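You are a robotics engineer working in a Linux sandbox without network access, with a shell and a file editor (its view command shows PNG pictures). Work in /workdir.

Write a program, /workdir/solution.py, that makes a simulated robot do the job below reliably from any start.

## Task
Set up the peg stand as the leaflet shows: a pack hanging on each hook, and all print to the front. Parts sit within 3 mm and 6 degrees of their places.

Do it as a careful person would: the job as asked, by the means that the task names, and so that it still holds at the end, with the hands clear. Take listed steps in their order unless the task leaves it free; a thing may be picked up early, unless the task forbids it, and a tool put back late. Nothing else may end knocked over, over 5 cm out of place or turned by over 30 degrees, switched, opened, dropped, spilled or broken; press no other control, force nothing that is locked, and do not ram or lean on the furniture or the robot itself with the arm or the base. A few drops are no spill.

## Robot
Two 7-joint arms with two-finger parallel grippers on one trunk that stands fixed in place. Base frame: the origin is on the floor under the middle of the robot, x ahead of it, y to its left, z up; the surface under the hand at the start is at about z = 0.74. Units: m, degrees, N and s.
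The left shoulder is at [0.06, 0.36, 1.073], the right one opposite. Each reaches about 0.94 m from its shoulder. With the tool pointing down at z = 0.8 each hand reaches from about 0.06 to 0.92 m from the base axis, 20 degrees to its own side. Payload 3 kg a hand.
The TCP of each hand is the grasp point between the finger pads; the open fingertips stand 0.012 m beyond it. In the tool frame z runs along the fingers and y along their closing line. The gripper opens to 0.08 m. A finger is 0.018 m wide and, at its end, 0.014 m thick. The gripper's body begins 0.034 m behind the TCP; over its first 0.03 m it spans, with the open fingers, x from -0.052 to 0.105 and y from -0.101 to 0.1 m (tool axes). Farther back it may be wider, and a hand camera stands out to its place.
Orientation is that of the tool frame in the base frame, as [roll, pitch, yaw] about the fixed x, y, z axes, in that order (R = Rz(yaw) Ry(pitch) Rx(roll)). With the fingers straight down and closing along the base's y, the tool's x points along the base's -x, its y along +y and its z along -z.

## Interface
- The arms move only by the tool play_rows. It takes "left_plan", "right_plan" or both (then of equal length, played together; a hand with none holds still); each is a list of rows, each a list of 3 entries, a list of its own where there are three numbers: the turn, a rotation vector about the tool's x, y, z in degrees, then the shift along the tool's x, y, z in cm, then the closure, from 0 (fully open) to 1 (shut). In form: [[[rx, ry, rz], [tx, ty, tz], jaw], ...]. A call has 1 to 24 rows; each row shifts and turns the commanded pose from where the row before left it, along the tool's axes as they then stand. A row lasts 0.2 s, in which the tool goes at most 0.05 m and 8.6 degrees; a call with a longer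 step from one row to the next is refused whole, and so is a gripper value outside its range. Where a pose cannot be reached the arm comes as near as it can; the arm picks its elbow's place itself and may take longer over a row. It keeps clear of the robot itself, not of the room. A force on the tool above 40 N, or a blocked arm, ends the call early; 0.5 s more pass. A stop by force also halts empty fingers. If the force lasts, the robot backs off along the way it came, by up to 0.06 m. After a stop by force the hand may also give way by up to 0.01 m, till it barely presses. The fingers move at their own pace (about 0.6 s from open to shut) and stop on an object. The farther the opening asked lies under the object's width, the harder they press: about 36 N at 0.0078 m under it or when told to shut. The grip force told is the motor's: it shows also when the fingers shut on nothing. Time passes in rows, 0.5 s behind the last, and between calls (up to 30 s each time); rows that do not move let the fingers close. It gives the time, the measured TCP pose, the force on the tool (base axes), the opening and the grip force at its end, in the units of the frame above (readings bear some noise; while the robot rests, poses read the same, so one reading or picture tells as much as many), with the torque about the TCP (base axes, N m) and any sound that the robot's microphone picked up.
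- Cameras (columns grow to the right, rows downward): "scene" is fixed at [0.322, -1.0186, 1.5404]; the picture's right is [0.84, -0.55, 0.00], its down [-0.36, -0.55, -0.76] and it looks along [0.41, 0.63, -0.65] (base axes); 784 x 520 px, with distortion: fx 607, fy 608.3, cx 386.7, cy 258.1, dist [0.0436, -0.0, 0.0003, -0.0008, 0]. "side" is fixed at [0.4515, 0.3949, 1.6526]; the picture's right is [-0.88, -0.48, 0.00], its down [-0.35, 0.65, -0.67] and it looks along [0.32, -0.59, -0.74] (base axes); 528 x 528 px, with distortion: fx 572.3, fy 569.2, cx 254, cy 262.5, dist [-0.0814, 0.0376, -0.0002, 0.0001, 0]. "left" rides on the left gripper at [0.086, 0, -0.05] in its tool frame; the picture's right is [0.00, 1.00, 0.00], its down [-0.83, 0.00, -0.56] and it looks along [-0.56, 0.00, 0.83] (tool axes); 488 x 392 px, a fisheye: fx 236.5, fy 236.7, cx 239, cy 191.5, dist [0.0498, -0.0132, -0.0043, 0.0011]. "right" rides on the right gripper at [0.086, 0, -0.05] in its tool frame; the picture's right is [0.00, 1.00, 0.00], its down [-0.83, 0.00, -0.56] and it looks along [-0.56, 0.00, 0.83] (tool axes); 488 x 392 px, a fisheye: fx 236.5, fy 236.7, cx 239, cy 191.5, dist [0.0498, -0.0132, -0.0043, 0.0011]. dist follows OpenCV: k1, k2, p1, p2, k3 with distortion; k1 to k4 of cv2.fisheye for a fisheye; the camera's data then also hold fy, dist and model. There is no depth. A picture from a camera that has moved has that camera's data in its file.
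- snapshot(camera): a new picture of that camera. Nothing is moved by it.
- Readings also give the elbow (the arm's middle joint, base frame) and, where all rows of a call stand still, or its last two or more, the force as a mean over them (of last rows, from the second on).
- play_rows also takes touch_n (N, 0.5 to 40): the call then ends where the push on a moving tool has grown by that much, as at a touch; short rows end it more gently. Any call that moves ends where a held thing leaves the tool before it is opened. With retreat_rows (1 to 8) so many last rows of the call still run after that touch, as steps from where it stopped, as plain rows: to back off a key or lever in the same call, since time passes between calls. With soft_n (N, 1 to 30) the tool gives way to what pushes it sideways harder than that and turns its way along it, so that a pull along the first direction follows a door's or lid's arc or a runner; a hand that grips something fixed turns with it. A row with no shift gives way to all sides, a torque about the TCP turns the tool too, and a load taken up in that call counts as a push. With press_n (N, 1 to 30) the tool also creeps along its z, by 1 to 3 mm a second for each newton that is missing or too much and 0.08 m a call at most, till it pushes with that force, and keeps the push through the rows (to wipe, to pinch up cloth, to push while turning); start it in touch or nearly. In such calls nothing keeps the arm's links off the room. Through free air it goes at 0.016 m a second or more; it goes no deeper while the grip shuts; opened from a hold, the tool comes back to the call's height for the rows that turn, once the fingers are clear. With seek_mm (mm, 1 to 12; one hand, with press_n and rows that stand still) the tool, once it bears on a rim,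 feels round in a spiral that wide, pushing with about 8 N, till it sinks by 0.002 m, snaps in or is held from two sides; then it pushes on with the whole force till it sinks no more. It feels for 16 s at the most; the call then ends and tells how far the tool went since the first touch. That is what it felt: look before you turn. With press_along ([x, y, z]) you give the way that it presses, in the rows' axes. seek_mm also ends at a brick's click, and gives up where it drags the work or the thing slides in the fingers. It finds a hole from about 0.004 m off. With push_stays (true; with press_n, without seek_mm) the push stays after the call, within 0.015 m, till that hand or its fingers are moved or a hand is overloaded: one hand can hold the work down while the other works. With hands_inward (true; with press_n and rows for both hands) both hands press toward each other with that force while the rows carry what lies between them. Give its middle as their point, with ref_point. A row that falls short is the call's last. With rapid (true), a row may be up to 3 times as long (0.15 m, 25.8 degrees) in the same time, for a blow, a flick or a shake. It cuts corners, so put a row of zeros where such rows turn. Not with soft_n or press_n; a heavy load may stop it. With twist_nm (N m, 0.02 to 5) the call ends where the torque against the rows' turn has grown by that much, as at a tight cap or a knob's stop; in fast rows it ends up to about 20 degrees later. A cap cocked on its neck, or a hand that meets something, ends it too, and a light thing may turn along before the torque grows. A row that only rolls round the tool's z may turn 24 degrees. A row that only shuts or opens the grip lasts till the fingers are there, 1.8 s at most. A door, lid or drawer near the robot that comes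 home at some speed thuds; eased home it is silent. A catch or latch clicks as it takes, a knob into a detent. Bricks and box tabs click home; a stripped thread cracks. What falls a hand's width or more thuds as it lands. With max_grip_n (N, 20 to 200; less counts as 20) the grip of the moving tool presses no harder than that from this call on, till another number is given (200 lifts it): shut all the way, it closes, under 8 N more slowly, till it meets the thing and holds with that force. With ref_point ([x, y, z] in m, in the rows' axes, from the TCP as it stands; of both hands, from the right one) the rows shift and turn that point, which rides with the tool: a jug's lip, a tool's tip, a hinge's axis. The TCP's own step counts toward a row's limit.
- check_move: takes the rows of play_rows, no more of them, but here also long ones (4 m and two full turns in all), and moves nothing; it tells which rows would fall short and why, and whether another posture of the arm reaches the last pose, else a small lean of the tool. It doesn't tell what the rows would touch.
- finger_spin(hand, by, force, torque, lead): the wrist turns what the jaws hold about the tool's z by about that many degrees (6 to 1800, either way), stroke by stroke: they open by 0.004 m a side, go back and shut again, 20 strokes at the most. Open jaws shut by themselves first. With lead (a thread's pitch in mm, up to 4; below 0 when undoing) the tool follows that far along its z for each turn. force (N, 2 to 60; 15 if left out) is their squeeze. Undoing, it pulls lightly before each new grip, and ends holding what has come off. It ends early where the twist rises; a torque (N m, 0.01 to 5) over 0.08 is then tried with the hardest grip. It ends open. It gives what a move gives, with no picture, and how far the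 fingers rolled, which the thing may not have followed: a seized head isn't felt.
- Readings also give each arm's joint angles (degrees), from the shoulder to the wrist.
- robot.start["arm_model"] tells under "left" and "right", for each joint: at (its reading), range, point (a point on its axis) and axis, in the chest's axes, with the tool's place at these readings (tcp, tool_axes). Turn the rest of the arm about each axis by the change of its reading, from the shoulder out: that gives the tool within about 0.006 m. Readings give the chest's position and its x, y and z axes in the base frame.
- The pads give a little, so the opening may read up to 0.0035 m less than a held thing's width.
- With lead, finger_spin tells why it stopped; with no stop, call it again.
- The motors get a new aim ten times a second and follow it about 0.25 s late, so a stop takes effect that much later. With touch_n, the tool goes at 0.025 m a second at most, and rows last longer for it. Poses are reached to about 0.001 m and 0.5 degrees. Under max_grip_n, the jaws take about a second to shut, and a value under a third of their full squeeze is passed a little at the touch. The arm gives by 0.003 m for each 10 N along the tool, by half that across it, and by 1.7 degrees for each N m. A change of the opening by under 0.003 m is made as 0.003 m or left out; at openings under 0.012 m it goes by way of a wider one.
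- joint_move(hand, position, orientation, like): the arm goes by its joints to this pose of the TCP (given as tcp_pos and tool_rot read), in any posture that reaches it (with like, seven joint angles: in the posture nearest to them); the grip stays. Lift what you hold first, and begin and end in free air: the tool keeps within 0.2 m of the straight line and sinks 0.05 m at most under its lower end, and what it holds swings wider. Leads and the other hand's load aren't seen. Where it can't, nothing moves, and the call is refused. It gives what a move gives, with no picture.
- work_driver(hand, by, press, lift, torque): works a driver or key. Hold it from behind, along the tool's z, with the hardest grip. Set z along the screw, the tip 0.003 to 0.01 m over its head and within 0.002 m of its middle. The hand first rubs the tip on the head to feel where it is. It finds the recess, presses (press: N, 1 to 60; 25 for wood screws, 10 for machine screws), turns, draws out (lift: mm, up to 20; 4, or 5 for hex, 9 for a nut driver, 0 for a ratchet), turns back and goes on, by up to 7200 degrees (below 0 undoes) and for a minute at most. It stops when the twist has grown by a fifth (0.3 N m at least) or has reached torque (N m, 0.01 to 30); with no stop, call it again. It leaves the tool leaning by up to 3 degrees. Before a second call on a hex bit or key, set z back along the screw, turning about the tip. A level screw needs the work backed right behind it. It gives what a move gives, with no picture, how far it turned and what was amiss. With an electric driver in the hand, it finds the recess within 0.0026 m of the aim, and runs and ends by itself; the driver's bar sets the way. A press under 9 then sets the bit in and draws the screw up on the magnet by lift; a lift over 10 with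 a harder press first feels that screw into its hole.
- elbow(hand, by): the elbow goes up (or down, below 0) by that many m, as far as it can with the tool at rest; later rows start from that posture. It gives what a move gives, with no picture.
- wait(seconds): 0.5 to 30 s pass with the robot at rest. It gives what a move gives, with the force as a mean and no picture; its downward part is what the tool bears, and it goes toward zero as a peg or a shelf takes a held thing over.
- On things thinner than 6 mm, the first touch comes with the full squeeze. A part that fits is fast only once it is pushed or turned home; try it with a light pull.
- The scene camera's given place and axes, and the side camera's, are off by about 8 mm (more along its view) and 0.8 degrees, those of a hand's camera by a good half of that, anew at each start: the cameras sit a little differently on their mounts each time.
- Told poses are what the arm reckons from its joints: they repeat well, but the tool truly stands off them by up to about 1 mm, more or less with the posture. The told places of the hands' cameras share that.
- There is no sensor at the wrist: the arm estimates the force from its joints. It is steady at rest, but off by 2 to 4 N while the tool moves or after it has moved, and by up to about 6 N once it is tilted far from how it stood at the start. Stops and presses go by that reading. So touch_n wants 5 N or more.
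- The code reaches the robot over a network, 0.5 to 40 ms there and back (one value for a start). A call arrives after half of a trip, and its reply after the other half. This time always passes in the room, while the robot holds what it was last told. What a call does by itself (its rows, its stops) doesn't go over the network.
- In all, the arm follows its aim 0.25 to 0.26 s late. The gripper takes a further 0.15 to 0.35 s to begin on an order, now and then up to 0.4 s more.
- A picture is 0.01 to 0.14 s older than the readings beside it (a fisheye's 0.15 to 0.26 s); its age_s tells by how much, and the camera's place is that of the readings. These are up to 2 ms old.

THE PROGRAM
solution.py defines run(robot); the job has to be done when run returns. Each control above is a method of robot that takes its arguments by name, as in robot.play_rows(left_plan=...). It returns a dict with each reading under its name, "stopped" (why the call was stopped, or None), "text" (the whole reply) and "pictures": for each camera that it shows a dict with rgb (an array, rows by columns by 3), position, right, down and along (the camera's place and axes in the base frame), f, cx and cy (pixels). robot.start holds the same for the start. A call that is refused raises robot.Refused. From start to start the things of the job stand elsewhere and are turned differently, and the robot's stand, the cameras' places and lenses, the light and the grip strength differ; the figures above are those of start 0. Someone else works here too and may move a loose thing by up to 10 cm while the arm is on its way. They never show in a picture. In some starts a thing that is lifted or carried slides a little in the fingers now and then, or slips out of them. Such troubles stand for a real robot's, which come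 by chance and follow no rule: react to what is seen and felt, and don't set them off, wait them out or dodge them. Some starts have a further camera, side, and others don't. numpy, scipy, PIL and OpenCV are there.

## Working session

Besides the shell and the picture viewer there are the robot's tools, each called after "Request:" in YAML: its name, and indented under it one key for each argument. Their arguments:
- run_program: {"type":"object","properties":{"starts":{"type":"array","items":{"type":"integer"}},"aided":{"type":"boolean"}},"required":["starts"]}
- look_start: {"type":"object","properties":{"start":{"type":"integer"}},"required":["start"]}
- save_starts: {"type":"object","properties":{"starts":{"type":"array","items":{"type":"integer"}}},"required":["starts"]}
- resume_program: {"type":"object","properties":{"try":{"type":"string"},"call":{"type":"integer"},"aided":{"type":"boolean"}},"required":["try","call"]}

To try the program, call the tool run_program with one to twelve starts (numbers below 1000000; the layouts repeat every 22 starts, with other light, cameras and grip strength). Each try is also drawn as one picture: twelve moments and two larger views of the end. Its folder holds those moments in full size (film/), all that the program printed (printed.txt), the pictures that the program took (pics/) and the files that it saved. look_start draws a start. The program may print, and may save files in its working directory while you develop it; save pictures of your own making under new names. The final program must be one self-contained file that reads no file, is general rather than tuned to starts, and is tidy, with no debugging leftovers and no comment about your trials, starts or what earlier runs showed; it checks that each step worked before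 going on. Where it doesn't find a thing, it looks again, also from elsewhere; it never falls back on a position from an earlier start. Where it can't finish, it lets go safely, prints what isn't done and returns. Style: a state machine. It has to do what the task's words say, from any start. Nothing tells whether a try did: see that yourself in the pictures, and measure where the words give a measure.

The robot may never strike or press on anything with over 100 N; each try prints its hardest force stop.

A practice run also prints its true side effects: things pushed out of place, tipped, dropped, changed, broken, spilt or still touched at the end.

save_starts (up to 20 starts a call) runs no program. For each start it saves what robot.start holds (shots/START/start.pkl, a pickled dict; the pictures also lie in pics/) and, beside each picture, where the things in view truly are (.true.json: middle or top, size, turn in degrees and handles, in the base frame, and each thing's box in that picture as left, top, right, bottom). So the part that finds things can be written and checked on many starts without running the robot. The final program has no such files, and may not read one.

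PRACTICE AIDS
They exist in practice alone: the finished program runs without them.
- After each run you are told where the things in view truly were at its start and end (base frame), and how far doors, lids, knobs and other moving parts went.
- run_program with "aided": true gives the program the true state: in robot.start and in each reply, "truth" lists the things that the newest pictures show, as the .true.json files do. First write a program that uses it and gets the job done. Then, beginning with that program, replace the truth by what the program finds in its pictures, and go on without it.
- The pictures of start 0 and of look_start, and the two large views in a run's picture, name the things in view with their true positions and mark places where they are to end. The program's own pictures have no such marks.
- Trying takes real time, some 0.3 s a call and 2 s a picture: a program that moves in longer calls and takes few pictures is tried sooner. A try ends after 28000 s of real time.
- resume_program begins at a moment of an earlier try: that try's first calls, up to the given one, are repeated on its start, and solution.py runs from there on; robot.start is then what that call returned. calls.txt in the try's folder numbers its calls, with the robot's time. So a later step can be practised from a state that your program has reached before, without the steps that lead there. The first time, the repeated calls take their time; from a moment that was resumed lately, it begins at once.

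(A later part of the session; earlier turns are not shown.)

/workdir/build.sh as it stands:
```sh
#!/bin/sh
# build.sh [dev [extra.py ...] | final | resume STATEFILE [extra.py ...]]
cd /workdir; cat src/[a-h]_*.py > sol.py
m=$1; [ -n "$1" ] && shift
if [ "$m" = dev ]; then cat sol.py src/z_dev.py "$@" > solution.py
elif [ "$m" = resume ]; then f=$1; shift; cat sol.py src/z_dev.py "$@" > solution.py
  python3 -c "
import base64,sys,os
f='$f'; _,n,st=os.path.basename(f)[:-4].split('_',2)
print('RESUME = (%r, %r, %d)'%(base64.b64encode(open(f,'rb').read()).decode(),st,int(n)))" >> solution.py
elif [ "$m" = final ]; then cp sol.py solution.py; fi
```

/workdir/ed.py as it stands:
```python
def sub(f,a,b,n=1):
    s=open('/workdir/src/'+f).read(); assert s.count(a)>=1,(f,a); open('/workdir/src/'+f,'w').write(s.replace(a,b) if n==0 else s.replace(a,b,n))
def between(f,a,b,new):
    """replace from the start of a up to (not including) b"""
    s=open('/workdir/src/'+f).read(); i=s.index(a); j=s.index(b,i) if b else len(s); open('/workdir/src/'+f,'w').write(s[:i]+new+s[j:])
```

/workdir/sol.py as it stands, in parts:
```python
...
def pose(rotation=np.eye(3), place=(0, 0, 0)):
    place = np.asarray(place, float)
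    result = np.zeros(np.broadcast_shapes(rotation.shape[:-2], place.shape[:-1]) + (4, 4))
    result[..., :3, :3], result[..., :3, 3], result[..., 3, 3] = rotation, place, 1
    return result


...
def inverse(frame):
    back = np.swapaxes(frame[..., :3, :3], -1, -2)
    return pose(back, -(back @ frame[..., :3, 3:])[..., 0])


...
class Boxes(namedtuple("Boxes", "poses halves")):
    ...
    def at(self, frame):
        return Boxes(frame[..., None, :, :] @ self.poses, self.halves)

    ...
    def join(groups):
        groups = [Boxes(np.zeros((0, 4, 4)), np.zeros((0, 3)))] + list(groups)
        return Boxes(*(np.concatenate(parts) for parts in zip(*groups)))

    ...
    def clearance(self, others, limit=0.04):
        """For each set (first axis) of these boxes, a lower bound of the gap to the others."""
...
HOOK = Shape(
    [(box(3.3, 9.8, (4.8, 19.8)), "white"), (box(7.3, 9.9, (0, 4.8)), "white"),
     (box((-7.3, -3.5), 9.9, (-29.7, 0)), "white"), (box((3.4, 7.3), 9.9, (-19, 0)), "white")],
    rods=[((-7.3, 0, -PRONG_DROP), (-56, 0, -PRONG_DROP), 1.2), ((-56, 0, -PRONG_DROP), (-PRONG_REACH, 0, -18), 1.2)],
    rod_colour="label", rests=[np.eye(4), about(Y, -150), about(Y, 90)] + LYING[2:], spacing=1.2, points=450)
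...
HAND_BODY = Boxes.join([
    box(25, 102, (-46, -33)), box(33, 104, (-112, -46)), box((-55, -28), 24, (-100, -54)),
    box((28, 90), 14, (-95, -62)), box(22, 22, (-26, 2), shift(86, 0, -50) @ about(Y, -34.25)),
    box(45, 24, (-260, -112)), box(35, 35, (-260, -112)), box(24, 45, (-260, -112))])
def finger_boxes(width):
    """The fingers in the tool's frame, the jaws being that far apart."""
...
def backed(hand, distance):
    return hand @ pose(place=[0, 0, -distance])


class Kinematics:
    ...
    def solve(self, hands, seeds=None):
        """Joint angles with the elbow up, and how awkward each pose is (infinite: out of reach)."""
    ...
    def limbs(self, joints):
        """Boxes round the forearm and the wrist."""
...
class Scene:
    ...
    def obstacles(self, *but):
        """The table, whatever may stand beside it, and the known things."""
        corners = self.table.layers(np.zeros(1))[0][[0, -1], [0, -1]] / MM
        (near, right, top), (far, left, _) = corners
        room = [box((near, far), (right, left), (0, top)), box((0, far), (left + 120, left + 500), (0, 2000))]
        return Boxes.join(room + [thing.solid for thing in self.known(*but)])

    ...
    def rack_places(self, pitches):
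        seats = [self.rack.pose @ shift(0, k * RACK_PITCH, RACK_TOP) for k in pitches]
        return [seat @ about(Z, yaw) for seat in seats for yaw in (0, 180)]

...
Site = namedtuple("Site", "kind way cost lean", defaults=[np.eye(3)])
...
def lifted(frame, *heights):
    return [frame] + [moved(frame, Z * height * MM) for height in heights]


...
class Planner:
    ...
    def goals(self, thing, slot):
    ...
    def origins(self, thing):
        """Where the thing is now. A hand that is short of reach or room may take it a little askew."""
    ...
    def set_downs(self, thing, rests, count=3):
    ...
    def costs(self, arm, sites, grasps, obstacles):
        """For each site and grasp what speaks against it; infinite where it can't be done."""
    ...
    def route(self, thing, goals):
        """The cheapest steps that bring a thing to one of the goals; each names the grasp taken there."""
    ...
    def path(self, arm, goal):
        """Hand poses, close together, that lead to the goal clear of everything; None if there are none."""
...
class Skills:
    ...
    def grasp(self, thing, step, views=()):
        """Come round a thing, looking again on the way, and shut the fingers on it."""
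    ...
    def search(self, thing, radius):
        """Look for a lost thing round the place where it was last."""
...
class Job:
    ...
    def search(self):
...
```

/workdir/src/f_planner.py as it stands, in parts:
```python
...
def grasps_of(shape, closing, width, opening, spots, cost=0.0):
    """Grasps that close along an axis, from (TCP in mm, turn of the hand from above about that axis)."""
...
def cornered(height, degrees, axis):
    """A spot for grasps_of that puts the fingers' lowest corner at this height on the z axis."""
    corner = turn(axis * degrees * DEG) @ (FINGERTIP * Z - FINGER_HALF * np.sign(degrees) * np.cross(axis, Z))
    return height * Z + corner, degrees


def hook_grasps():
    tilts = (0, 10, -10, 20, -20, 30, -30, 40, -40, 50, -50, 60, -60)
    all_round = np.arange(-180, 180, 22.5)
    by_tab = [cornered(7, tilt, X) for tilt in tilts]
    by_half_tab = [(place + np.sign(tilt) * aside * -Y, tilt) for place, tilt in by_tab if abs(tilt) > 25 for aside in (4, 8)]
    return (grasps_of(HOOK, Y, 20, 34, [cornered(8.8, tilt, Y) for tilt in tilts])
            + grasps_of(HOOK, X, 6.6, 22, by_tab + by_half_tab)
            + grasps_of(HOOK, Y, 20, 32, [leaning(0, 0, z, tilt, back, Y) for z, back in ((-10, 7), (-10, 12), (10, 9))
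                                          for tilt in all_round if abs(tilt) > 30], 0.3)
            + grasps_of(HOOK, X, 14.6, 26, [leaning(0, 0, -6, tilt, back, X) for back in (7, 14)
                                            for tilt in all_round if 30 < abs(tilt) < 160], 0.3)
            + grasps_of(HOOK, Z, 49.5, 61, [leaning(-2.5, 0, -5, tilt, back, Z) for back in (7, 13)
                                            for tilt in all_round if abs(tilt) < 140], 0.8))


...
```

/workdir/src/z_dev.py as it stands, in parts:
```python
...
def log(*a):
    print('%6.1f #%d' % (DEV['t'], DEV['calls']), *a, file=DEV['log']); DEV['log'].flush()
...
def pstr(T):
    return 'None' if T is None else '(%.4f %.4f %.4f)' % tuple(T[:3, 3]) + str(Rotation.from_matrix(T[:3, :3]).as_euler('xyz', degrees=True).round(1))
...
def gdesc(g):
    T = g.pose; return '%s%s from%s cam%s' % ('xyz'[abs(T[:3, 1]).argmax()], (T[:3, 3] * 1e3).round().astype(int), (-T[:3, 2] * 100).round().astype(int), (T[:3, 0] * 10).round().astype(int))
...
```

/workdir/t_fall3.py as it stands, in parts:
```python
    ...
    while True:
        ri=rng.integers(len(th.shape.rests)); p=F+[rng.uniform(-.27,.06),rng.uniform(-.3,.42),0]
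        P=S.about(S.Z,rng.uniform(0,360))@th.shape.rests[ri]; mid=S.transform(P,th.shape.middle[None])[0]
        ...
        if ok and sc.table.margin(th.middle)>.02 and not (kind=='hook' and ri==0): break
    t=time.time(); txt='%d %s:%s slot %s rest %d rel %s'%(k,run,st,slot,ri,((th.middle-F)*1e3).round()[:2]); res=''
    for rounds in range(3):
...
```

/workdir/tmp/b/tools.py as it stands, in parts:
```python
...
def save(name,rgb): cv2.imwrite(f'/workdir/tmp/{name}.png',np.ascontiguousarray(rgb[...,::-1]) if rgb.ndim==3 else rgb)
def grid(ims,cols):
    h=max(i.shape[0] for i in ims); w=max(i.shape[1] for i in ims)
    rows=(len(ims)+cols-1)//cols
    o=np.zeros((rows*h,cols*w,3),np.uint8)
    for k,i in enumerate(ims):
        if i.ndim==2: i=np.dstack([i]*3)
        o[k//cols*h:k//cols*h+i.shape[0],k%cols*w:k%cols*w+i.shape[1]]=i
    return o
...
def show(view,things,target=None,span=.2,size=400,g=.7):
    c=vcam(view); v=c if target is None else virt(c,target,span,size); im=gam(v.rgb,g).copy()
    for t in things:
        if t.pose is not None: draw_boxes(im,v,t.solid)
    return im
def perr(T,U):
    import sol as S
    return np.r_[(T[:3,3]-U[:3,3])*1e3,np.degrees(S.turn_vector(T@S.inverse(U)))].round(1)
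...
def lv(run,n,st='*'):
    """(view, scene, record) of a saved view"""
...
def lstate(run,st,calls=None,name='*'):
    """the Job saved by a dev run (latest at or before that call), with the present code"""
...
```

```bash
cd /workdir && sed -n 100,140p tools.py; cat > tmp/v.py <<'EOF'
import sys; sys.path.insert(0,'/workdir')
from tools import *
import sol as S
ims=[]
for st,ns in ((65,(65,66,67)),(73,(54,55,56))):
    v0,sc0,d0=lv(25,ns[0],st)
    h=[h for h in sc0.hooks if h.pose is not None and abs(h.pose[2,0])>.9][0]
    for n in ns:
        v,sc,d=lv(25,n,st)
        ims.append(show(v,[],h.middle,.09,400,1.0))
    for n in ns:
        v,sc,d=lv(25,n,st)
        ims.append(show(v,[h],h.middle,.09,400,1.0))
save('a',grid(ims,3))
EOF
python3 tmp/v.py
```

```text
    if lines:
        for n,s,T in true_things(d['truth']):
            if np.linalg.norm(T[:3,3]-target)<0.25 and n!='leaflet': draw_boxes(im,w,s.solid.at(T))
    return im
def dotview(v,thing,others,target,span,size=450,gain=1.3):
    import sol as S
    c=vcam(v); c.rgb=v.rgb; w=virt(c,target,span,size,up=-c.R[:,1]); im=(gam(w.rgb,.8)*gain).clip(0,255).astype(np.uint8)
    p,g,_,e,wt=S.edge_errors(v,thing,S.Boxes.join([t.solid for t in others]+[thing.solid,v.robot_parts]),2)
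    for q,ee,ww in zip(w.proj(p),e,wt):
        cv2.circle(im,tuple((q*16).astype(int)),22,(0,255,0) if abs(ee)<.5 and ww>.5 else (255,0,0) if ww>.5 else (255,0,255),-1,cv2.LINE_AA,4)
    return im
def tthing(d,name,near=None):
    import sol as S
    c=[(s,T) for nm,s,T in true_things(d['truth']) if nm==name]
    s,T=min(c,key=lambda q:np.linalg.norm(q[1][:3,3]-(d['hand'][:3,3] if near is None else near)))
    t=S.Thing(name,s); t.pose=T; return t

def lstate(run,st,calls=None,name='*'):
    """the Job saved by a dev run (latest at or before that call), with the present code"""
    import importlib, types
    m=sys.modules.get('devsol')
    if m is None:
        m=sys.modules['devsol']=types.ModuleType('devsol'); exec(compile(open('/workdir/sol.py').read()+open('/workdir/src/z_dev.py').read(),'devsol','exec'),m.__dict__)
        m.DEV['log']=sys.stdout
    fs=[f for f in sorted(glob.glob(rundir(run,st)+'state_*_%s.bin'%name)) if calls is None or int(f.split('state_')[1][:4])<=calls]
    job=m.load_state(open(fs[-1],'rb').read(),None); m.DEV['job']=job
    return m,job
```

View /workdir/tmp/a.png

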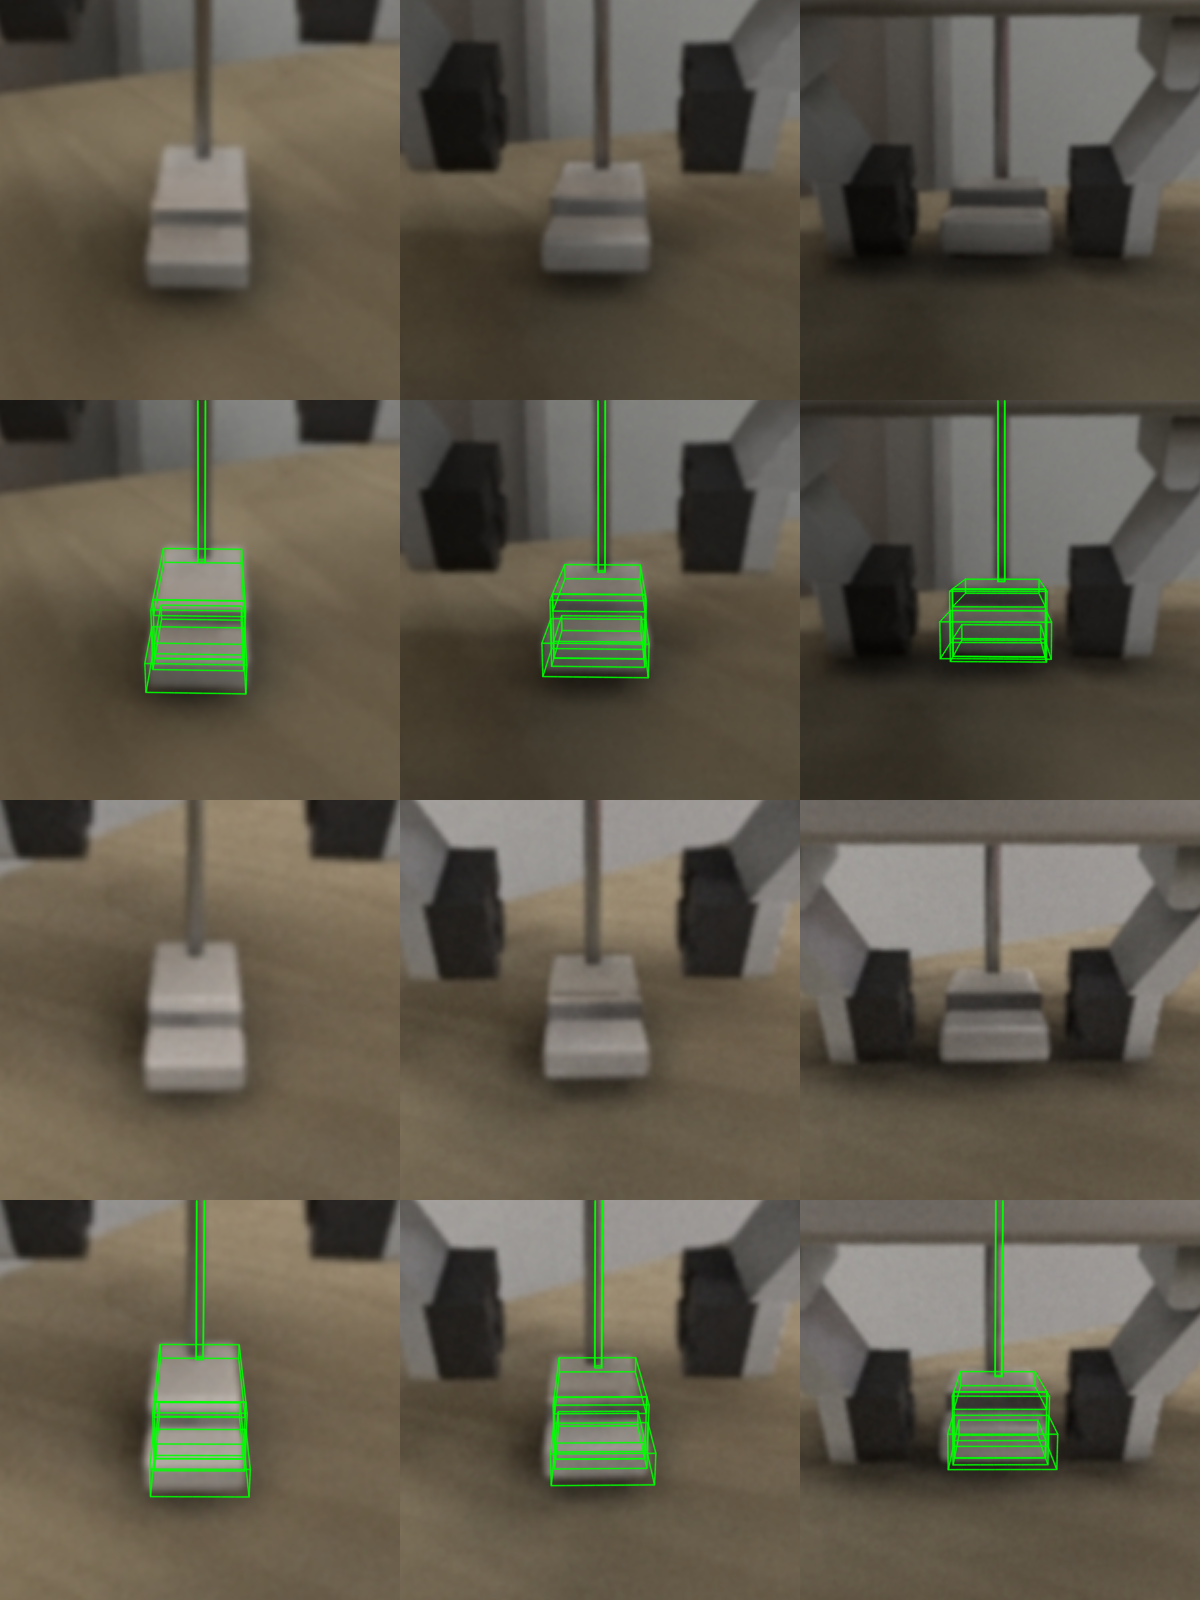

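```bash
cd /workdir && cat > tmp/s.py <<'EOF'
import glob,re,numpy as np,collections
R=collections.defaultdict(list)
for f in sorted(glob.glob('/workdir/runs/02[1-5]_start*/log.txt')):
    L=open(f).readlines(); route=None
    for i,l in enumerate(L):
        if ' route origin' in l: route=re.search(r'origin lean\d+ \w+ (\w\[.*?\]) from(\[.*?\])',l); 
        if ' shifting (' in l: route=None
        if ' PICK (' in l and route:
            E=[]
            for m in L[i+1:]:
                if re.search(r'#\d+ [A-Z]{3,}',m): break
                e=re.search(r'follow .*True.*ERR \[(.*?)\]',m)
                if e: E.append(np.array(e.group(1).split(),float))
            if len(E)==3:
                name=l.split("'")[1].split()[-1]
                fr=np.array(route.group(2)[1:-1].split(),float)
                key=(name,route.group(1)[0],'up' if name!='hook' and fr[2]>85 or name=='hook' and route.group(1)[0]=='x' else re.sub(' +',' ',route.group(1)+route.group(2)))
                R[key].append([np.linalg.norm(e) for e in E])
for k,v in sorted(R.items()):
    v=np.array(v); print(k,len(v),'mean',v.mean(0).round(1),'max',v.max(0).round(1))
EOF
python3 tmp/s.py
```

```text
('header', 'x', 'up') 42 mean [2.1 2.3 2.3] max [ 6.2  8.6 14.3]
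('header', 'z', 'z[ -11 -105 35][-100 0 0]') 5 mean [1.9 2.  2. ] max [3.  3.3 3.2]
('header', 'z', 'z[ 11 -75 35][100 0 0]') 1 mean [0.9 1.  1.3] max [0.9 1.  1.3]
('hook', 'x', 'up') 144 mean [1.2 1.2 1.4] max [7.6 2.9 5.9]
('hook', 'y', 'y[-1 0 24][-64 0 77]') 1 mean [1.1 1.2 1.3] max [1.1 1.2 1.3]
('hook', 'y', 'y[-3 0 23][-77 0 64]') 3 mean [1.  1.1 1.1] max [1.4 1.3 1.4]
('hook', 'y', 'y[-8 0 13][-92 0 38]') 8 mean [1.4 2.2 3.3] max [3.2 3.2 8.5]
('pack', 'x', 'x[ 0 -16 39][ 0 -91 -42]') 1 mean [1.1 1.  1. ] max [1.1 1.  1. ]
('pack', 'x', 'x[ 0 -16 65][ 0 -91 42]') 2 mean [1.6 1.7 1.6] max [2.  1.9 1.9]
('pack', 'x', 'x[ 0 -17 42][ 0 -100 0]') 1 mean [1.6 1.6 1.4] max [1.6 1.6 1.4]
('pack', 'x', 'x[ 0 16 15][ 0 91 -42]') 1 mean [2.1 2.  2. ] max [2.1 2.  2. ]
('pack', 'x', 'x[ 0 16 45][ 0 91 42]') 2 mean [2.3 2.3 2.1] max [2.7 2.5 2.5]
('pack', 'x', 'x[ 0 16 65][ 0 91 42]') 2 mean [2.3 2.1 1.7] max [2.5 2.3 2. ]
('pack', 'x', 'x[ 0 6 67][ 0 91 -42]') 1 mean [2.4 2.5 2.4] max [2.4 2.5 2.4]
('pack', 'y', 'up') 152 mean [1.3 1.4 1.4] max [3.  2.3 2.6]
('pack', 'y', 'y[ 8 0 65][71 0 71]') 2 mean [1.1 1.  1. ] max [1.3 1.1 1.1]
('pack', 'y', 'y[ 8 0 80][71 0 71]') 4 mean [1.1 1.  1. ] max [2.  2.  1.9]
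('pack', 'y', 'y[ 9 0 13][ 93 0 -37]') 1 mean [1.2 1.2 1.3] max [1.2 1.2 1.3]
('pack', 'y', 'y[-10 0 44][-97 0 26]') 1 mean [1.4 1.6 1.9] max [1.4 1.6 1.9]
('pack', 'y', 'y[-10 0 62][-97 0 26]') 2 mean [1.7 1.6 1.8] max [2.5 2.3 2.6]
('pack', 'y', 'y[-10 0 77][-97 0 26]') 3 mean [1.6 1.4 1.5] max [2.1 1.8 1.9]
('pack', 'y', 'y[-14 0 39][-93 0 -37]') 1 mean [1.4 1.5 1.5] max [1.4 1.5 1.5]
('pack', 'y', 'y[-7 0 81][-62 0 79]') 4 mean [1.  0.9 0.9] max [1.3 1.3 1.3]
('pack', 'y', 'y[-8 0 65][-71 0 71]') 2 mean [0.8 0.8 0.9] max [0.9 1.  1.1]
('pack', 'y', 'y[-9 0 13][-93 0 -37]') 2 mean [4.7 2.3 2.3] max [6.1 2.9 2.9]
('pack', 'y', 'y[-9 0 78][-87 0 50]') 1 mean [1.  1.1 1.1] max [1.  1.1 1.1]
('pack', 'y', 'y[10 0 44][97 0 26]') 1 mean [2.7 2.6 2.7] max [2.7 2.6 2.7]
('pack', 'y', 'y[10 0 62][97 0 26]') 2 mean [1.8 1.8 1.8] max [2.  2.1 2.1]
('pack', 'y', 'y[10 0 77][97 0 26]') 1 mean [1.4 1.3 1.4] max [1.4 1.3 1.4]
('pack', 'y', 'y[15 0 42][100 0 0]') 1 mean [1.6 1.6 1.8] max [1.6 1.6 1.8]
```

```bash
cd /workdir && cat >> tmp/s.py <<'EOF'
print()
for f in sorted(glob.glob('/workdir/runs/02[1-5]_start*/log.txt')):
    L=open(f).readlines()
    for i,l in enumerate(L):
        if ' PICK (' in l:
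            E=[]
            for m in L[i+1:]:
                if re.search(r'#\d+ [A-Z]{3,}',m): break
                e=re.search(r'follow .*True.*ERR \[(.*?)\]',m)
                if e: E.append(np.array(e.group(1).split(),float))
            if len(E)==3 and np.linalg.norm(E[2])>2.7: print(f[14:25],l.split()[1],l.split("'")[1],*E)
EOF
python3 tmp/s.py | sed -n '/^$/,$p'
```

```text
021_start34 #665 header [-1.6 -0.2  2.1] [-1.8 -1.   2.7] [-1.9 -1.3  2.7]
021_start36 #461 header [ 2.1 -2.1  0.1] [ 2.1 -2.6  0.2] [ 2.1 -2.4  0.2]
021_start37 #392 red pack [ 2.6  1.7 -0.7] [ 2.4  1.5 -0.5] [ 2.4  1.5 -0.6]
021_start38 #26 hook [-1.8  0.1  0.5] [-1.7 -0.8  1.4] [-1.7 -1.3  2. ]
021_start39 #222 hook [1.2 0.9 1.6] [1.1 0.9 2.5] [1.  0.8 4. ]
021_start39 #1120 blue pack [ 3.5  3.1 -1.6] [ 1.8  2.8 -1. ] [ 1.4  2.7 -0.3]
021_start39 #1266 header [ 1.3 -4.2 -0. ] [ 1.5 -5.6 -0. ] [ 1.7 -5.4  0.2]
021_start39 #1324 header [0.2 2.7 0.9] [-0.9  1.7  2.3] [-0.1  3.9  2.3]
021_start41 #841 header [-0.2 -3.1  0. ] [-0.1 -3.1  0.1] [-0.1 -2.9 -0.1]
023_start44 #521 header [-0.3  4.1 -1.2] [-0.5  7.4 -4.4] [-0.6 13.1 -5.8]
023_start47 #380 header [1.1 0.8 5.7] [1.2 0.8 6. ] [0.4 1.  4.2]
023_start48 #561 header [-1.3 -0.5  6. ] [-1.6 -0.6  6. ] [-1.5 -0.6  5.9]
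023_start51 #290 header [-0.7  1.3 -0. ] [-0.5  4.4  0.1] [-0.4  3.7  0.4]
024_start56 #459 header [ 0.8 -1.3 -0. ] [ 1.2 -3.5 -0.2] [ 1.  -2.6 -0.2]
024_start58 #295 header [ 0.  -3.6  0. ] [ 0.  -3.9  0. ] [ 0.2 -3.4  0.4]
024_start60 #26 hook [-1.  -0.2  0.8] [-0.8 -1.7  1.9] [-0.5 -1.8  2.2]
024_start61 #26 hook [-1.3 -0.6  0.3] [-0.9 -1.3  1. ] [-0.8 -2.6  2.2]
024_start61 #404 header [ 2.  -3.4 -0.3] [ 1.8 -3.8 -0.2] [ 1.7 -3.4 -0.2]
025_start65 #249 hook [ 0.3  1.  -0.5] [ 1.   2.6 -0.8] [ 3.6  6.9 -1. ]
025_start69 #169 hook [ 1.1 -0.1  1.8] [ 0.9 -1.   0.2] [ 0.8 -3.9 -4.4]
025_start72 #395 header [-0.2 -3.1  0. ] [-0.3 -3.3  0.1] [-0.4 -3.1 -0. ]
025_start73 #203 hook [ 1.   0.5 -0.2] [ 2.6  1.6 -0.8] [ 7.3  4.2 -1.4]
```

```bash
cd /workdir && cat > tmp/t.py <<'EOF'
import sys,time; sys.path.insert(0,'/workdir')
from tools import *
for st,c in ((65,154),(65,234),(65,266),(73,133),(73,222)):
    m,job=lstate(25,st,c,'plan'); pl=job.planner; th=job.task.thing; arm=th.carrier; sc=job.scene
    print(st,c,'grip err',m.perr(m.inverse(arm.grip),arm.grasp.pose))
    sites=[s for s in pl.set_downs(th,th.shape.rests[2:],1) if s.kind=='rack']+pl.goals(*job.task)
    obs=sc.obstacles(th)
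    for s in sites:
        out=[]
        for g in (arm.grasp,arm.grasp._replace(pose=m.inverse(arm.grip))):
            h=s.way[0]@g.pose; hs=np.array([w@g.pose for w in s.way]+[m.backed(h,.03),m.backed(h,.06)])
            j,strain=arm.kinematics.solve(h[None])
            out.append('c %.1f fing %.1f body %.1f limb %.0f strain %.1f'%(pl.costs(arm,[s],[g],obs)[0,0],m.finger_boxes(g.opening).at(hs).clearance(obs).min()*1e3,m.HAND_BODY.at(hs).clearance(obs).min()*1e3,arm.kinematics.limbs(j).clearance(obs)[0]*1e3,strain[0]))
        if 'strain inf' not in out[0]: print('  ',s.kind,m.pstr(s.way[0]),' | '.join(out))
EOF
python3 tmp/t.py
```

```text
65 154 grip err [-0.1  0.  -0.1  0.  -0.  -0. ]
   rack (0.7107 -0.0150 0.7896)[ 0.1  0.3 -0. ] c 4.9 fing 0.5 body 25.3 limb 40 strain 0.7 | c inf fing 0.4 body 25.3 limb 40 strain 0.7
   rack (0.7108 0.0500 0.7898)[ 0.1  0.3 -0. ] c 4.9 fing 0.5 body 18.4 limb 40 strain 0.7 | c inf fing 0.4 body 18.2 limb 40 strain 0.7
65 234 grip err [-0.2  0.  -0.2  0.  -0.  -0. ]
   rack (0.7107 -0.0150 0.7896)[ 0.1  0.3 -0. ] c 4.9 fing 0.5 body 33.3 limb 40 strain 0.7 | c inf fing 0.3 body 33.0 limb 40 strain 0.7
   rack (0.7108 0.0500 0.7898)[ 0.1  0.3 -0. ] c 4.9 fing 0.5 body 33.4 limb 40 strain 0.7 | c inf fing 0.3 body 33.1 limb 40 strain 0.7
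   rack (0.7108 0.1150 0.7899)[ 0.1  0.3 -0. ] c 4.7 fing 0.5 body 33.5 limb 40 strain 0.5 | c inf fing 0.3 body 33.3 limb 40 strain 0.5
65 266 grip err [-0.8  0.   0.1  0.   0.2 -0. ]
   rack (0.7107 -0.0150 0.7896)[ 0.1  0.3 -0. ] c 4.9 fing 0.5 body 33.3 limb 40 strain 0.7 | c 4.8 fing 0.6 body 33.7 limb 40 strain 0.7
   rack (0.7108 0.0500 0.7898)[ 0.1  0.3 -0. ] c 4.9 fing 0.5 body 33.4 limb 40 strain 0.7 | c 4.8 fing 0.6 body 33.8 limb 40 strain 0.7
   rack (0.7108 0.1150 0.7899)[ 0.1  0.3 -0. ] c 4.7 fing 0.5 body 33.5 limb 40 strain 0.5 | c 4.6 fing 0.6 body 33.9 limb 40 strain 0.5
73 133 grip err [-1.7  0.   0.7  0.  -0.1 -0. ]
   rack (0.7102 -0.0153 0.7896)[ 0.1  0.1 -0.1] c inf fing 0.5 body -24.0 limb 40 strain 1.5 | c inf fing 1.2 body -23.4 limb 40 strain 1.5
73 222 grip err [-1.   0.  -0.4  0.   0.2 -0. ]
   rack (0.7102 -0.0153 0.7896)[ 0.1  0.1 -0.1] c 5.0 fing 0.5 body 33.0 limb 40 strain 0.7 | c inf fing 0.1 body 32.9 limb 40 strain 0.7
   rack (0.7103 0.0497 0.7897)[ 0.1  0.1 -0.1] c 4.9 fing 0.5 body 33.1 limb 40 strain 0.7 | c inf fing 0.1 body 33.0 limb 40 strain 0.7
   rack (0.7103 0.1147 0.7899)[ 0.1  0.1 -0.1] c 4.7 fing 0.5 body 33.2 limb 40 strain 0.5 | c inf fing 0.1 body 33.1 limb 40 strain 0.5
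```

```bash
cd /workdir && cp sol.py tmp/sol_before.py && (timeout 560 python3 t_fall3.py hook 1 40 > tmp/o0.txt 2>&1 & timeout 560 python3 t_fall3.py hook 2 40 > tmp/o1.txt 2>&1; wait); cat tmp/o0.txt tmp/o1.txt | awk '{r=$6; $1=$2=$3=$4=$5=$6=""; print "rest" r, $0}' | sed -E 's/rel \[[^]]*\]//; s/->\[[^]]*\]//g; s/ w[0-9]+//g; s/ [0-9]+s$//; s/ +/ /g' | sort | uniq -c
```

```text
      4 rest1 NONE
      3 rest1 origr-handl-rackr-barr route
      2 rest1 shiftr origr-handl-handr-tablr-barr shift-route
      2 rest1 shiftr shiftr shiftr shift-shift-shift-
      1 rest2 NOLAY
      3 rest2 NONE
      2 rest2 origr-handl-handr-barr route
      3 rest2 origr-handl-handr-rackr-barr route
      1 rest2 origr-handl-rackr-barr route
      3 rest2 origr-rackr-barr route
      2 rest2 origr-tablr-rackr-barr route
      6 rest2 shiftr origr-rackr-barr shift-route
      1 rest2 shiftr origr-tablr-rackr-barr shift-route
      1 rest3 NOLAY
      2 rest3 NONE
      2 rest3 origr-barr route
      1 rest3 origr-handl-rackr-barr route
      3 rest3 origr-rackr-barr route
      2 rest3 origr-tablr-barr route
      1 rest3 origr-tablr-handl-handr-rackr-barr route
      2 rest3 origr-tablr-rackr-barr route
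      1 rest3 shiftr origr-handl-handr-barr shift-route
      2 rest3 shiftr origr-handl-rackr-barr shift-route
      1 rest3 shiftr shiftr origr-tablr-rackr-rackr-barr shift-shift-route
      3 rest4 NONE
      1 rest4 origr-handl-handr-barr route
      5 rest4 origr-rackr-barr route
      1 rest4 origr-tablr-handl-handr-rackr-barr route
      3 rest4 origr-tablr-rackr-barr route
      1 rest4 shiftr origr-handl-handr-barr shift-route
      1 rest4 shiftr origr-handl-handr-tablr-barr shift-route
      1 rest4 shiftr origr-handl-rackr-barr shift-route
      1 rest4 shiftr origr-rackr-barr shift-route
      5 rest4 shiftr origr-tablr-rackr-barr shift-route
      1 rest7, 'shift-shift-route': 1, 'NOLAY': 2}
```

```bash
cd /workdir && cat > tmp/e.py <<'EOF'
import sys; sys.path.insert(0,'/workdir')
from ed import *
sub('f_planner.py','''    return (grasps_of(HOOK, Y, 20, 34, [cornered(8.8, tilt, Y) for tilt in tilts])
''','''    off_its_back = [(cornered(height, tilt, Y)[0] - ahead * X, tilt) for height in (4.5, 9.5) for tilt, ahead in ((-60, 3), (-68, 1))]
    return (grasps_of(HOOK, Y, 20, 34, [cornered(8.8, tilt, Y) for tilt in tilts] + off_its_back)
''')
EOF
python3 tmp/e.py; ./build.sh
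sed -e 's/rng.uniform(-.27,.06),rng.uniform(-.3,.42)/rng.uniform(-.24,-.04),rng.uniform(-.15,.42)/' -e "s/^n={}/n={}; MODE=sys.argv[4]/" -e "s/    t=time.time(); txt=/    if MODE=='no': pl.hand_overs=lambda *a: []\n    t=time.time(); txt=/" t_fall3.py > t_fall4.py
cat > sf.sh <<'EOF'
#!/bin/sh
sed -E 's/^([0-9]+) [0-9:]+ slot ([0-9]) rest /\1 s\2 r/; s/rel //; s/->\[[^]]*\]//g; s/ w[0-9]+//g; s/ [a-zA-Z-]+ [0-9]+s$/ &/; s/ (shift-)*route [0-9]+s$//; s/ +/ /g; s/\[ /[/; s/\.//g; s/origr-/o-/' $1
EOF
chmod +x sf.sh
(timeout 570 python3 t_fall4.py hook 3 45 yes > tmp/o0.txt 2>&1 & timeout 570 python3 t_fall4.py hook 3 45 no > tmp/o1.txt 2>&1; wait); paste -d'|' <(./sf.sh tmp/o0.txt) <(./sf.sh tmp/o1.txt | sed -E 's/^[^]]*\]//')
```

```text
0 s0 r1 [-153 123] o-handl-rackr-barr | shiftr shiftr shiftr shift-shift-shift- 14s
1 s2 r1 [-240 405] shiftr o-handl-handr-barr | shiftr shiftr shiftr shift-shift-shift- 11s
2 s0 r4 [-234 253] o-rackr-barr | o-rackr-barr 
3 s0 r3 [-54 -32] o-tablr-rackr-barr | o-tablr-rackr-barr 
4 s0 r4 [-154 282] o-handl-rackr-barr | shiftr o-tablr-barr 
5 s0 r2 [-161 123] o-tablr-rackr-barr | o-tablr-rackr-barr 
6 s0 r3 [-182 347] o-handl-rackr-barr | shiftr o-tablr-rackr-barr 
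7 s1 r4 [-199 335] o-rackr-barr | o-rackr-barr 
8 s2 r3 [-82 -119] o-handl-handr-tablr-barr | shiftr o-barr 
9 s0 r2 [-181 131] o-rackr-barr | o-rackr-barr 
10 s1 r4 [-98 -28] shiftr o-tablr-rackr-barr | shiftr o-tablr-rackr-barr 
11 s2 r4 [-104 60] o-handl-handr-tablr-barr | shiftr shiftr shiftr shift-shift-shift- 11s
12 s0 r3 [-106 148] shiftr o-rackr-rackr-rackr-barr | shiftr o-rackr-rackr-rackr-barr 
13 s0 r2 [-85 74] o-handl-handr-rackr-barr | shiftr o-barr 
14 s1 r1 [-58 74] shiftr o-handl-rackr-barr | shiftr shiftr shiftr shift-shift-shift- 11s
15 s1 r2 [-221 162] o-rackr-barr | o-rackr-barr 
16 s2 r3 [-144 45] o-tablr-barr | o-tablr-barr 
17 s1 r1 [-152 72] o-handl-handr-tablr-barr | shiftr shiftr shiftr shift-shift-shift- 13s
18 s0 r2 [-211 10] o-tablr-rackr-barr | o-tablr-rackr-barr 
19 s0 r1 [-133 384] o-handl-rackr-barr | shiftr shiftr shiftr shift-shift-shift- 11s
20 s1 r3 [-133 352] shiftr o-rackr-barr | shiftr o-rackr-barr 
21 s1 r4 [-193 231] o-tablr-rackr-barr | o-tablr-rackr-barr 
22 s0 r1 [-99 26] o-handl-rackr-barr | shiftr shiftr shiftr shift-shift-shift- 13s
23 s2 r2 [-83 144] o-handl-handr-barr | shiftr o-rackr-barr 
24 s0 r2 [-65 172] shiftr o-rackr-barr | shiftr o-rackr-barr 
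25 s0 r2 [-128 230] shiftr o-rackr-barr | shiftr o-rackr-barr 
26 s1 r3 [-48 -73] shiftr o-tablr-rackr-rackr-barr | shiftr o-tablr-rackr-rackr-barr 
27 s2 r2 [-208 128] shiftr o-rackr-barr | shiftr o-rackr-barr 
28 s2 r2 [-78 97] shiftr o-rackr-barr | shiftr o-rackr-barr 
29 s1 r2 [-184 355] shiftr o-rackr-barr | shiftr o-rackr-barr 
30 s1 r4 [-157 256] o-tablr-rackr-barr | o-tablr-rackr-barr 
| shiftr o-tablr-rackr-rackr-rackr-barr 
| shiftr shiftr shiftr shift-shift-shift- 15s
| shiftr shiftr shiftr shift-shift-shift- 11s
| o-rackr-barr 
| shiftr shiftr shiftr shift-shift-shift- 12s
| shiftr o-rackr-rackr-barr 
| shiftr o-tablr-rackr-barr 
| shiftr shiftr shiftr shift-shift-shift- 9s
| shiftr shiftr shiftr shift-shift-shift- 8s
| shiftr o-tablr-rackr-barr 
| shiftr o-rackr-barr 
| shiftr shiftr shiftr shift-shift-shift- 13s
| shiftr shiftr shiftr shift-shift-shift- 12s
| shiftr o-rackr-barr 
|{'shift-shift-shift-': 14, 'route': 11, 'shift-route': 20}
```

```bash
cd /workdir && cat > tmp/t.py <<'EOF'
import sys,time; sys.path.insert(0,'/workdir')
from tools import *
for st,c in ((65,139),(65,249),(73,203)):
    m,job=lstate(25,st,c,'plan'); pl=job.planner; th=job.task.thing; sc=job.scene; arm=job.skills.right
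    print(st,c,job.task.slot)
    obs=sc.obstacles(th)
    for g in pl.grasps[m.HOOK]:
        if abs(g.pose[1,1])>.9 and g.pose[0,2]>.8 and g.pose[2,2]<0 and g.pose[2,0]>0 and g.pose[2,3]>.01:
            out=[]
            for s in [pl.origins(th)[0],pl.goals(*job.task)[0],m.Site('rack',m.lifted(sc.rack_places([0])[0],42),.5)]:
                h=s.way[0]@g.pose; hs=np.array([w@g.pose for w in s.way]+[m.backed(h,.03),m.backed(h,.06)])
                j,strain=arm.kinematics.solve(h[None])
                out.append('%s c %.1f f %.1f b %.0f l %.0f s %.1f'%(s.kind,pl.costs(arm,[s],[g],obs)[0,0],m.finger_boxes(g.opening).at(hs).clearance(obs).min()*1e3,m.HAND_BODY.at(hs).clearance(obs).min()*1e3,arm.kinematics.limbs(j).clearance(obs)[0]*1e3,strain[0]))
            print(' ',m.gdesc(g)[:32],'own %.1f'%g.cost,' | '.join(out))
    pl.route(th,pl.goals(*job.task))
EOF
python3 tmp/t.py
```

```text
65 139 1
  y[-6  0 23] from[-87   0  50] ca own 0.7 origin c inf f -1.5 b -18 l 22 s 0.0 | bar c inf f 1.3 b 26 l 40 s inf | rack c 1.9 f 8.8 b 34 l 40 s 0.6
  y[-9  0 18] from[-87   0  50] ca own 0.6 origin c inf f 1.5 b -15 l 26 s 0.0 | bar c inf f 0.5 b 26 l 39 s inf | rack c 1.9 f 4.5 b 29 l 40 s 0.6
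  y[-9  0 17] from[-93   0  37] ca own 0.6 origin c 5.0 f 1.8 b -0 l 40 s 0.0 | bar c inf f 0.5 b 20 l 20 s inf | rack c 2.7 f 4.5 b 22 l 40 s 0.7
  y[-9  0 23] from[-87   0  50] ca own 1.0 origin c inf f 1.5 b -15 l 23 s 0.0 | bar c inf f 2.0 b 26 l 40 s inf | rack c 1.9 f 9.5 b 34 l 40 s 0.6
  y[-9  0 22] from[-93   0  37] ca own 0.9 origin c 8.4 f 1.8 b -2 l 40 s 0.0 | bar c inf f 2.0 b 25 l 23 s inf | rack c 2.6 f 9.5 b 26 l 40 s 0.7
  y[-8  0 13] from[-92   0  38] ca own 0.5 origin c 8.6 f 1.3 b -2 l 40 s 0.0 | bar c inf f -0.5 b 17 l 20 s inf | rack c 4.9 f 0.5 b 18 l 40 s 0.7
   0.0 #0    route origin lean0 right y[-9  0 17] from[-93   0  37] cam[4 0 9] | rack lean0 right x[ 0  2 22] from[  0 -50  87] cam[0 9 5] | bar lean0 right 
65 249 0
  y[-6  0 23] from[-87   0  50] ca own 0.7 origin c inf f -1.9 b -7 l 40 s 0.2 | bar c inf f 1.3 b 17 l 40 s 1.6 | rack c 1.9 f 8.8 b 40 l 40 s 0.6
  y[-9  0 18] from[-87   0  50] ca own 0.6 origin c inf f 1.1 b -4 l 40 s 0.2 | bar c inf f 0.5 b 17 l 40 s 1.7 | rack c 1.9 f 4.5 b 40 l 40 s 0.6
  y[-9  0 17] from[-93   0  37] ca own 0.6 origin c 2.3 f 1.4 b 11 l 40 s 0.0 | bar c inf f 0.5 b 19 l 40 s inf | rack c 2.7 f 4.5 b 37 l 40 s 0.7
  y[-9  0 23] from[-87   0  50] ca own 1.0 origin c inf f 1.1 b -4 l 40 s 0.2 | bar c inf f 2.0 b 20 l 40 s 1.7 | rack c 1.9 f 9.5 b 40 l 40 s 0.6
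  y[-9  0 22] from[-93   0  37] ca own 0.9 origin c 2.3 f 1.4 b 11 l 40 s 0.0 | bar c inf f 2.0 b 23 l 40 s inf | rack c 2.6 f 9.5 b 40 l 40 s 0.7
  y[-8  0 13] from[-92   0  38] ca own 0.5 origin c 2.8 f 0.9 b 9 l 40 s 0.0 | bar c inf f -0.5 b 16 l 40 s inf | rack c 4.9 f 0.5 b 33 l 40 s 0.7
   0.0 #0    route origin lean0 right y[-9  0 17] from[-93   0  37] cam[4 0 9] | rack lean0 right x[ 0  2 22] from[  0 -50  87] cam[0 9 5] | bar lean0 right 
73 203 0
  y[-6  0 23] from[-87   0  50] ca own 0.7 origin c inf f -1.9 b -8 l 40 s 0.1 | bar c inf f 1.3 b 17 l 40 s 1.6 | rack c 1.9 f 8.8 b 40 l 40 s 0.6
  y[-9  0 18] from[-87   0  50] ca own 0.6 origin c inf f 1.1 b -5 l 40 s 0.1 | bar c inf f 0.5 b 17 l 40 s 1.7 | rack c 1.9 f 4.5 b 40 l 40 s 0.6
  y[-9  0 17] from[-93   0  37] ca own 0.6 origin c 2.5 f 1.4 b 10 l 40 s 0.1 | bar c inf f 0.5 b 19 l 40 s inf | rack c 2.7 f 4.5 b 36 l 40 s 0.7
  y[-9  0 23] from[-87   0  50] ca own 1.0 origin c inf f 1.1 b -5 l 40 s 0.1 | bar c inf f 2.0 b 20 l 40 s 1.6 | rack c 1.9 f 9.5 b 40 l 40 s 0.6
  y[-9  0 22] from[-93   0  37] ca own 0.9 origin c 2.3 f 1.4 b 10 l 40 s 0.0 | bar c inf f 2.0 b 23 l 40 s inf | rack c 2.7 f 9.5 b 40 l 40 s 0.7
  y[-8  0 13] from[-92   0  38] ca own 0.5 origin c 3.1 f 0.9 b 9 l 40 s 0.2 | bar c inf f -0.5 b 16 l 40 s inf | rack c 4.9 f 0.5 b 33 l 40 s 0.7
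   0.0 #0    route origin lean0 right y[-9  0 17] from[-93   0  37] cam[4 0 9] | rack lean0 right x[ 0 -6 22] from[  0 -50  87] cam[0 9 5] | bar lean0 right 
```

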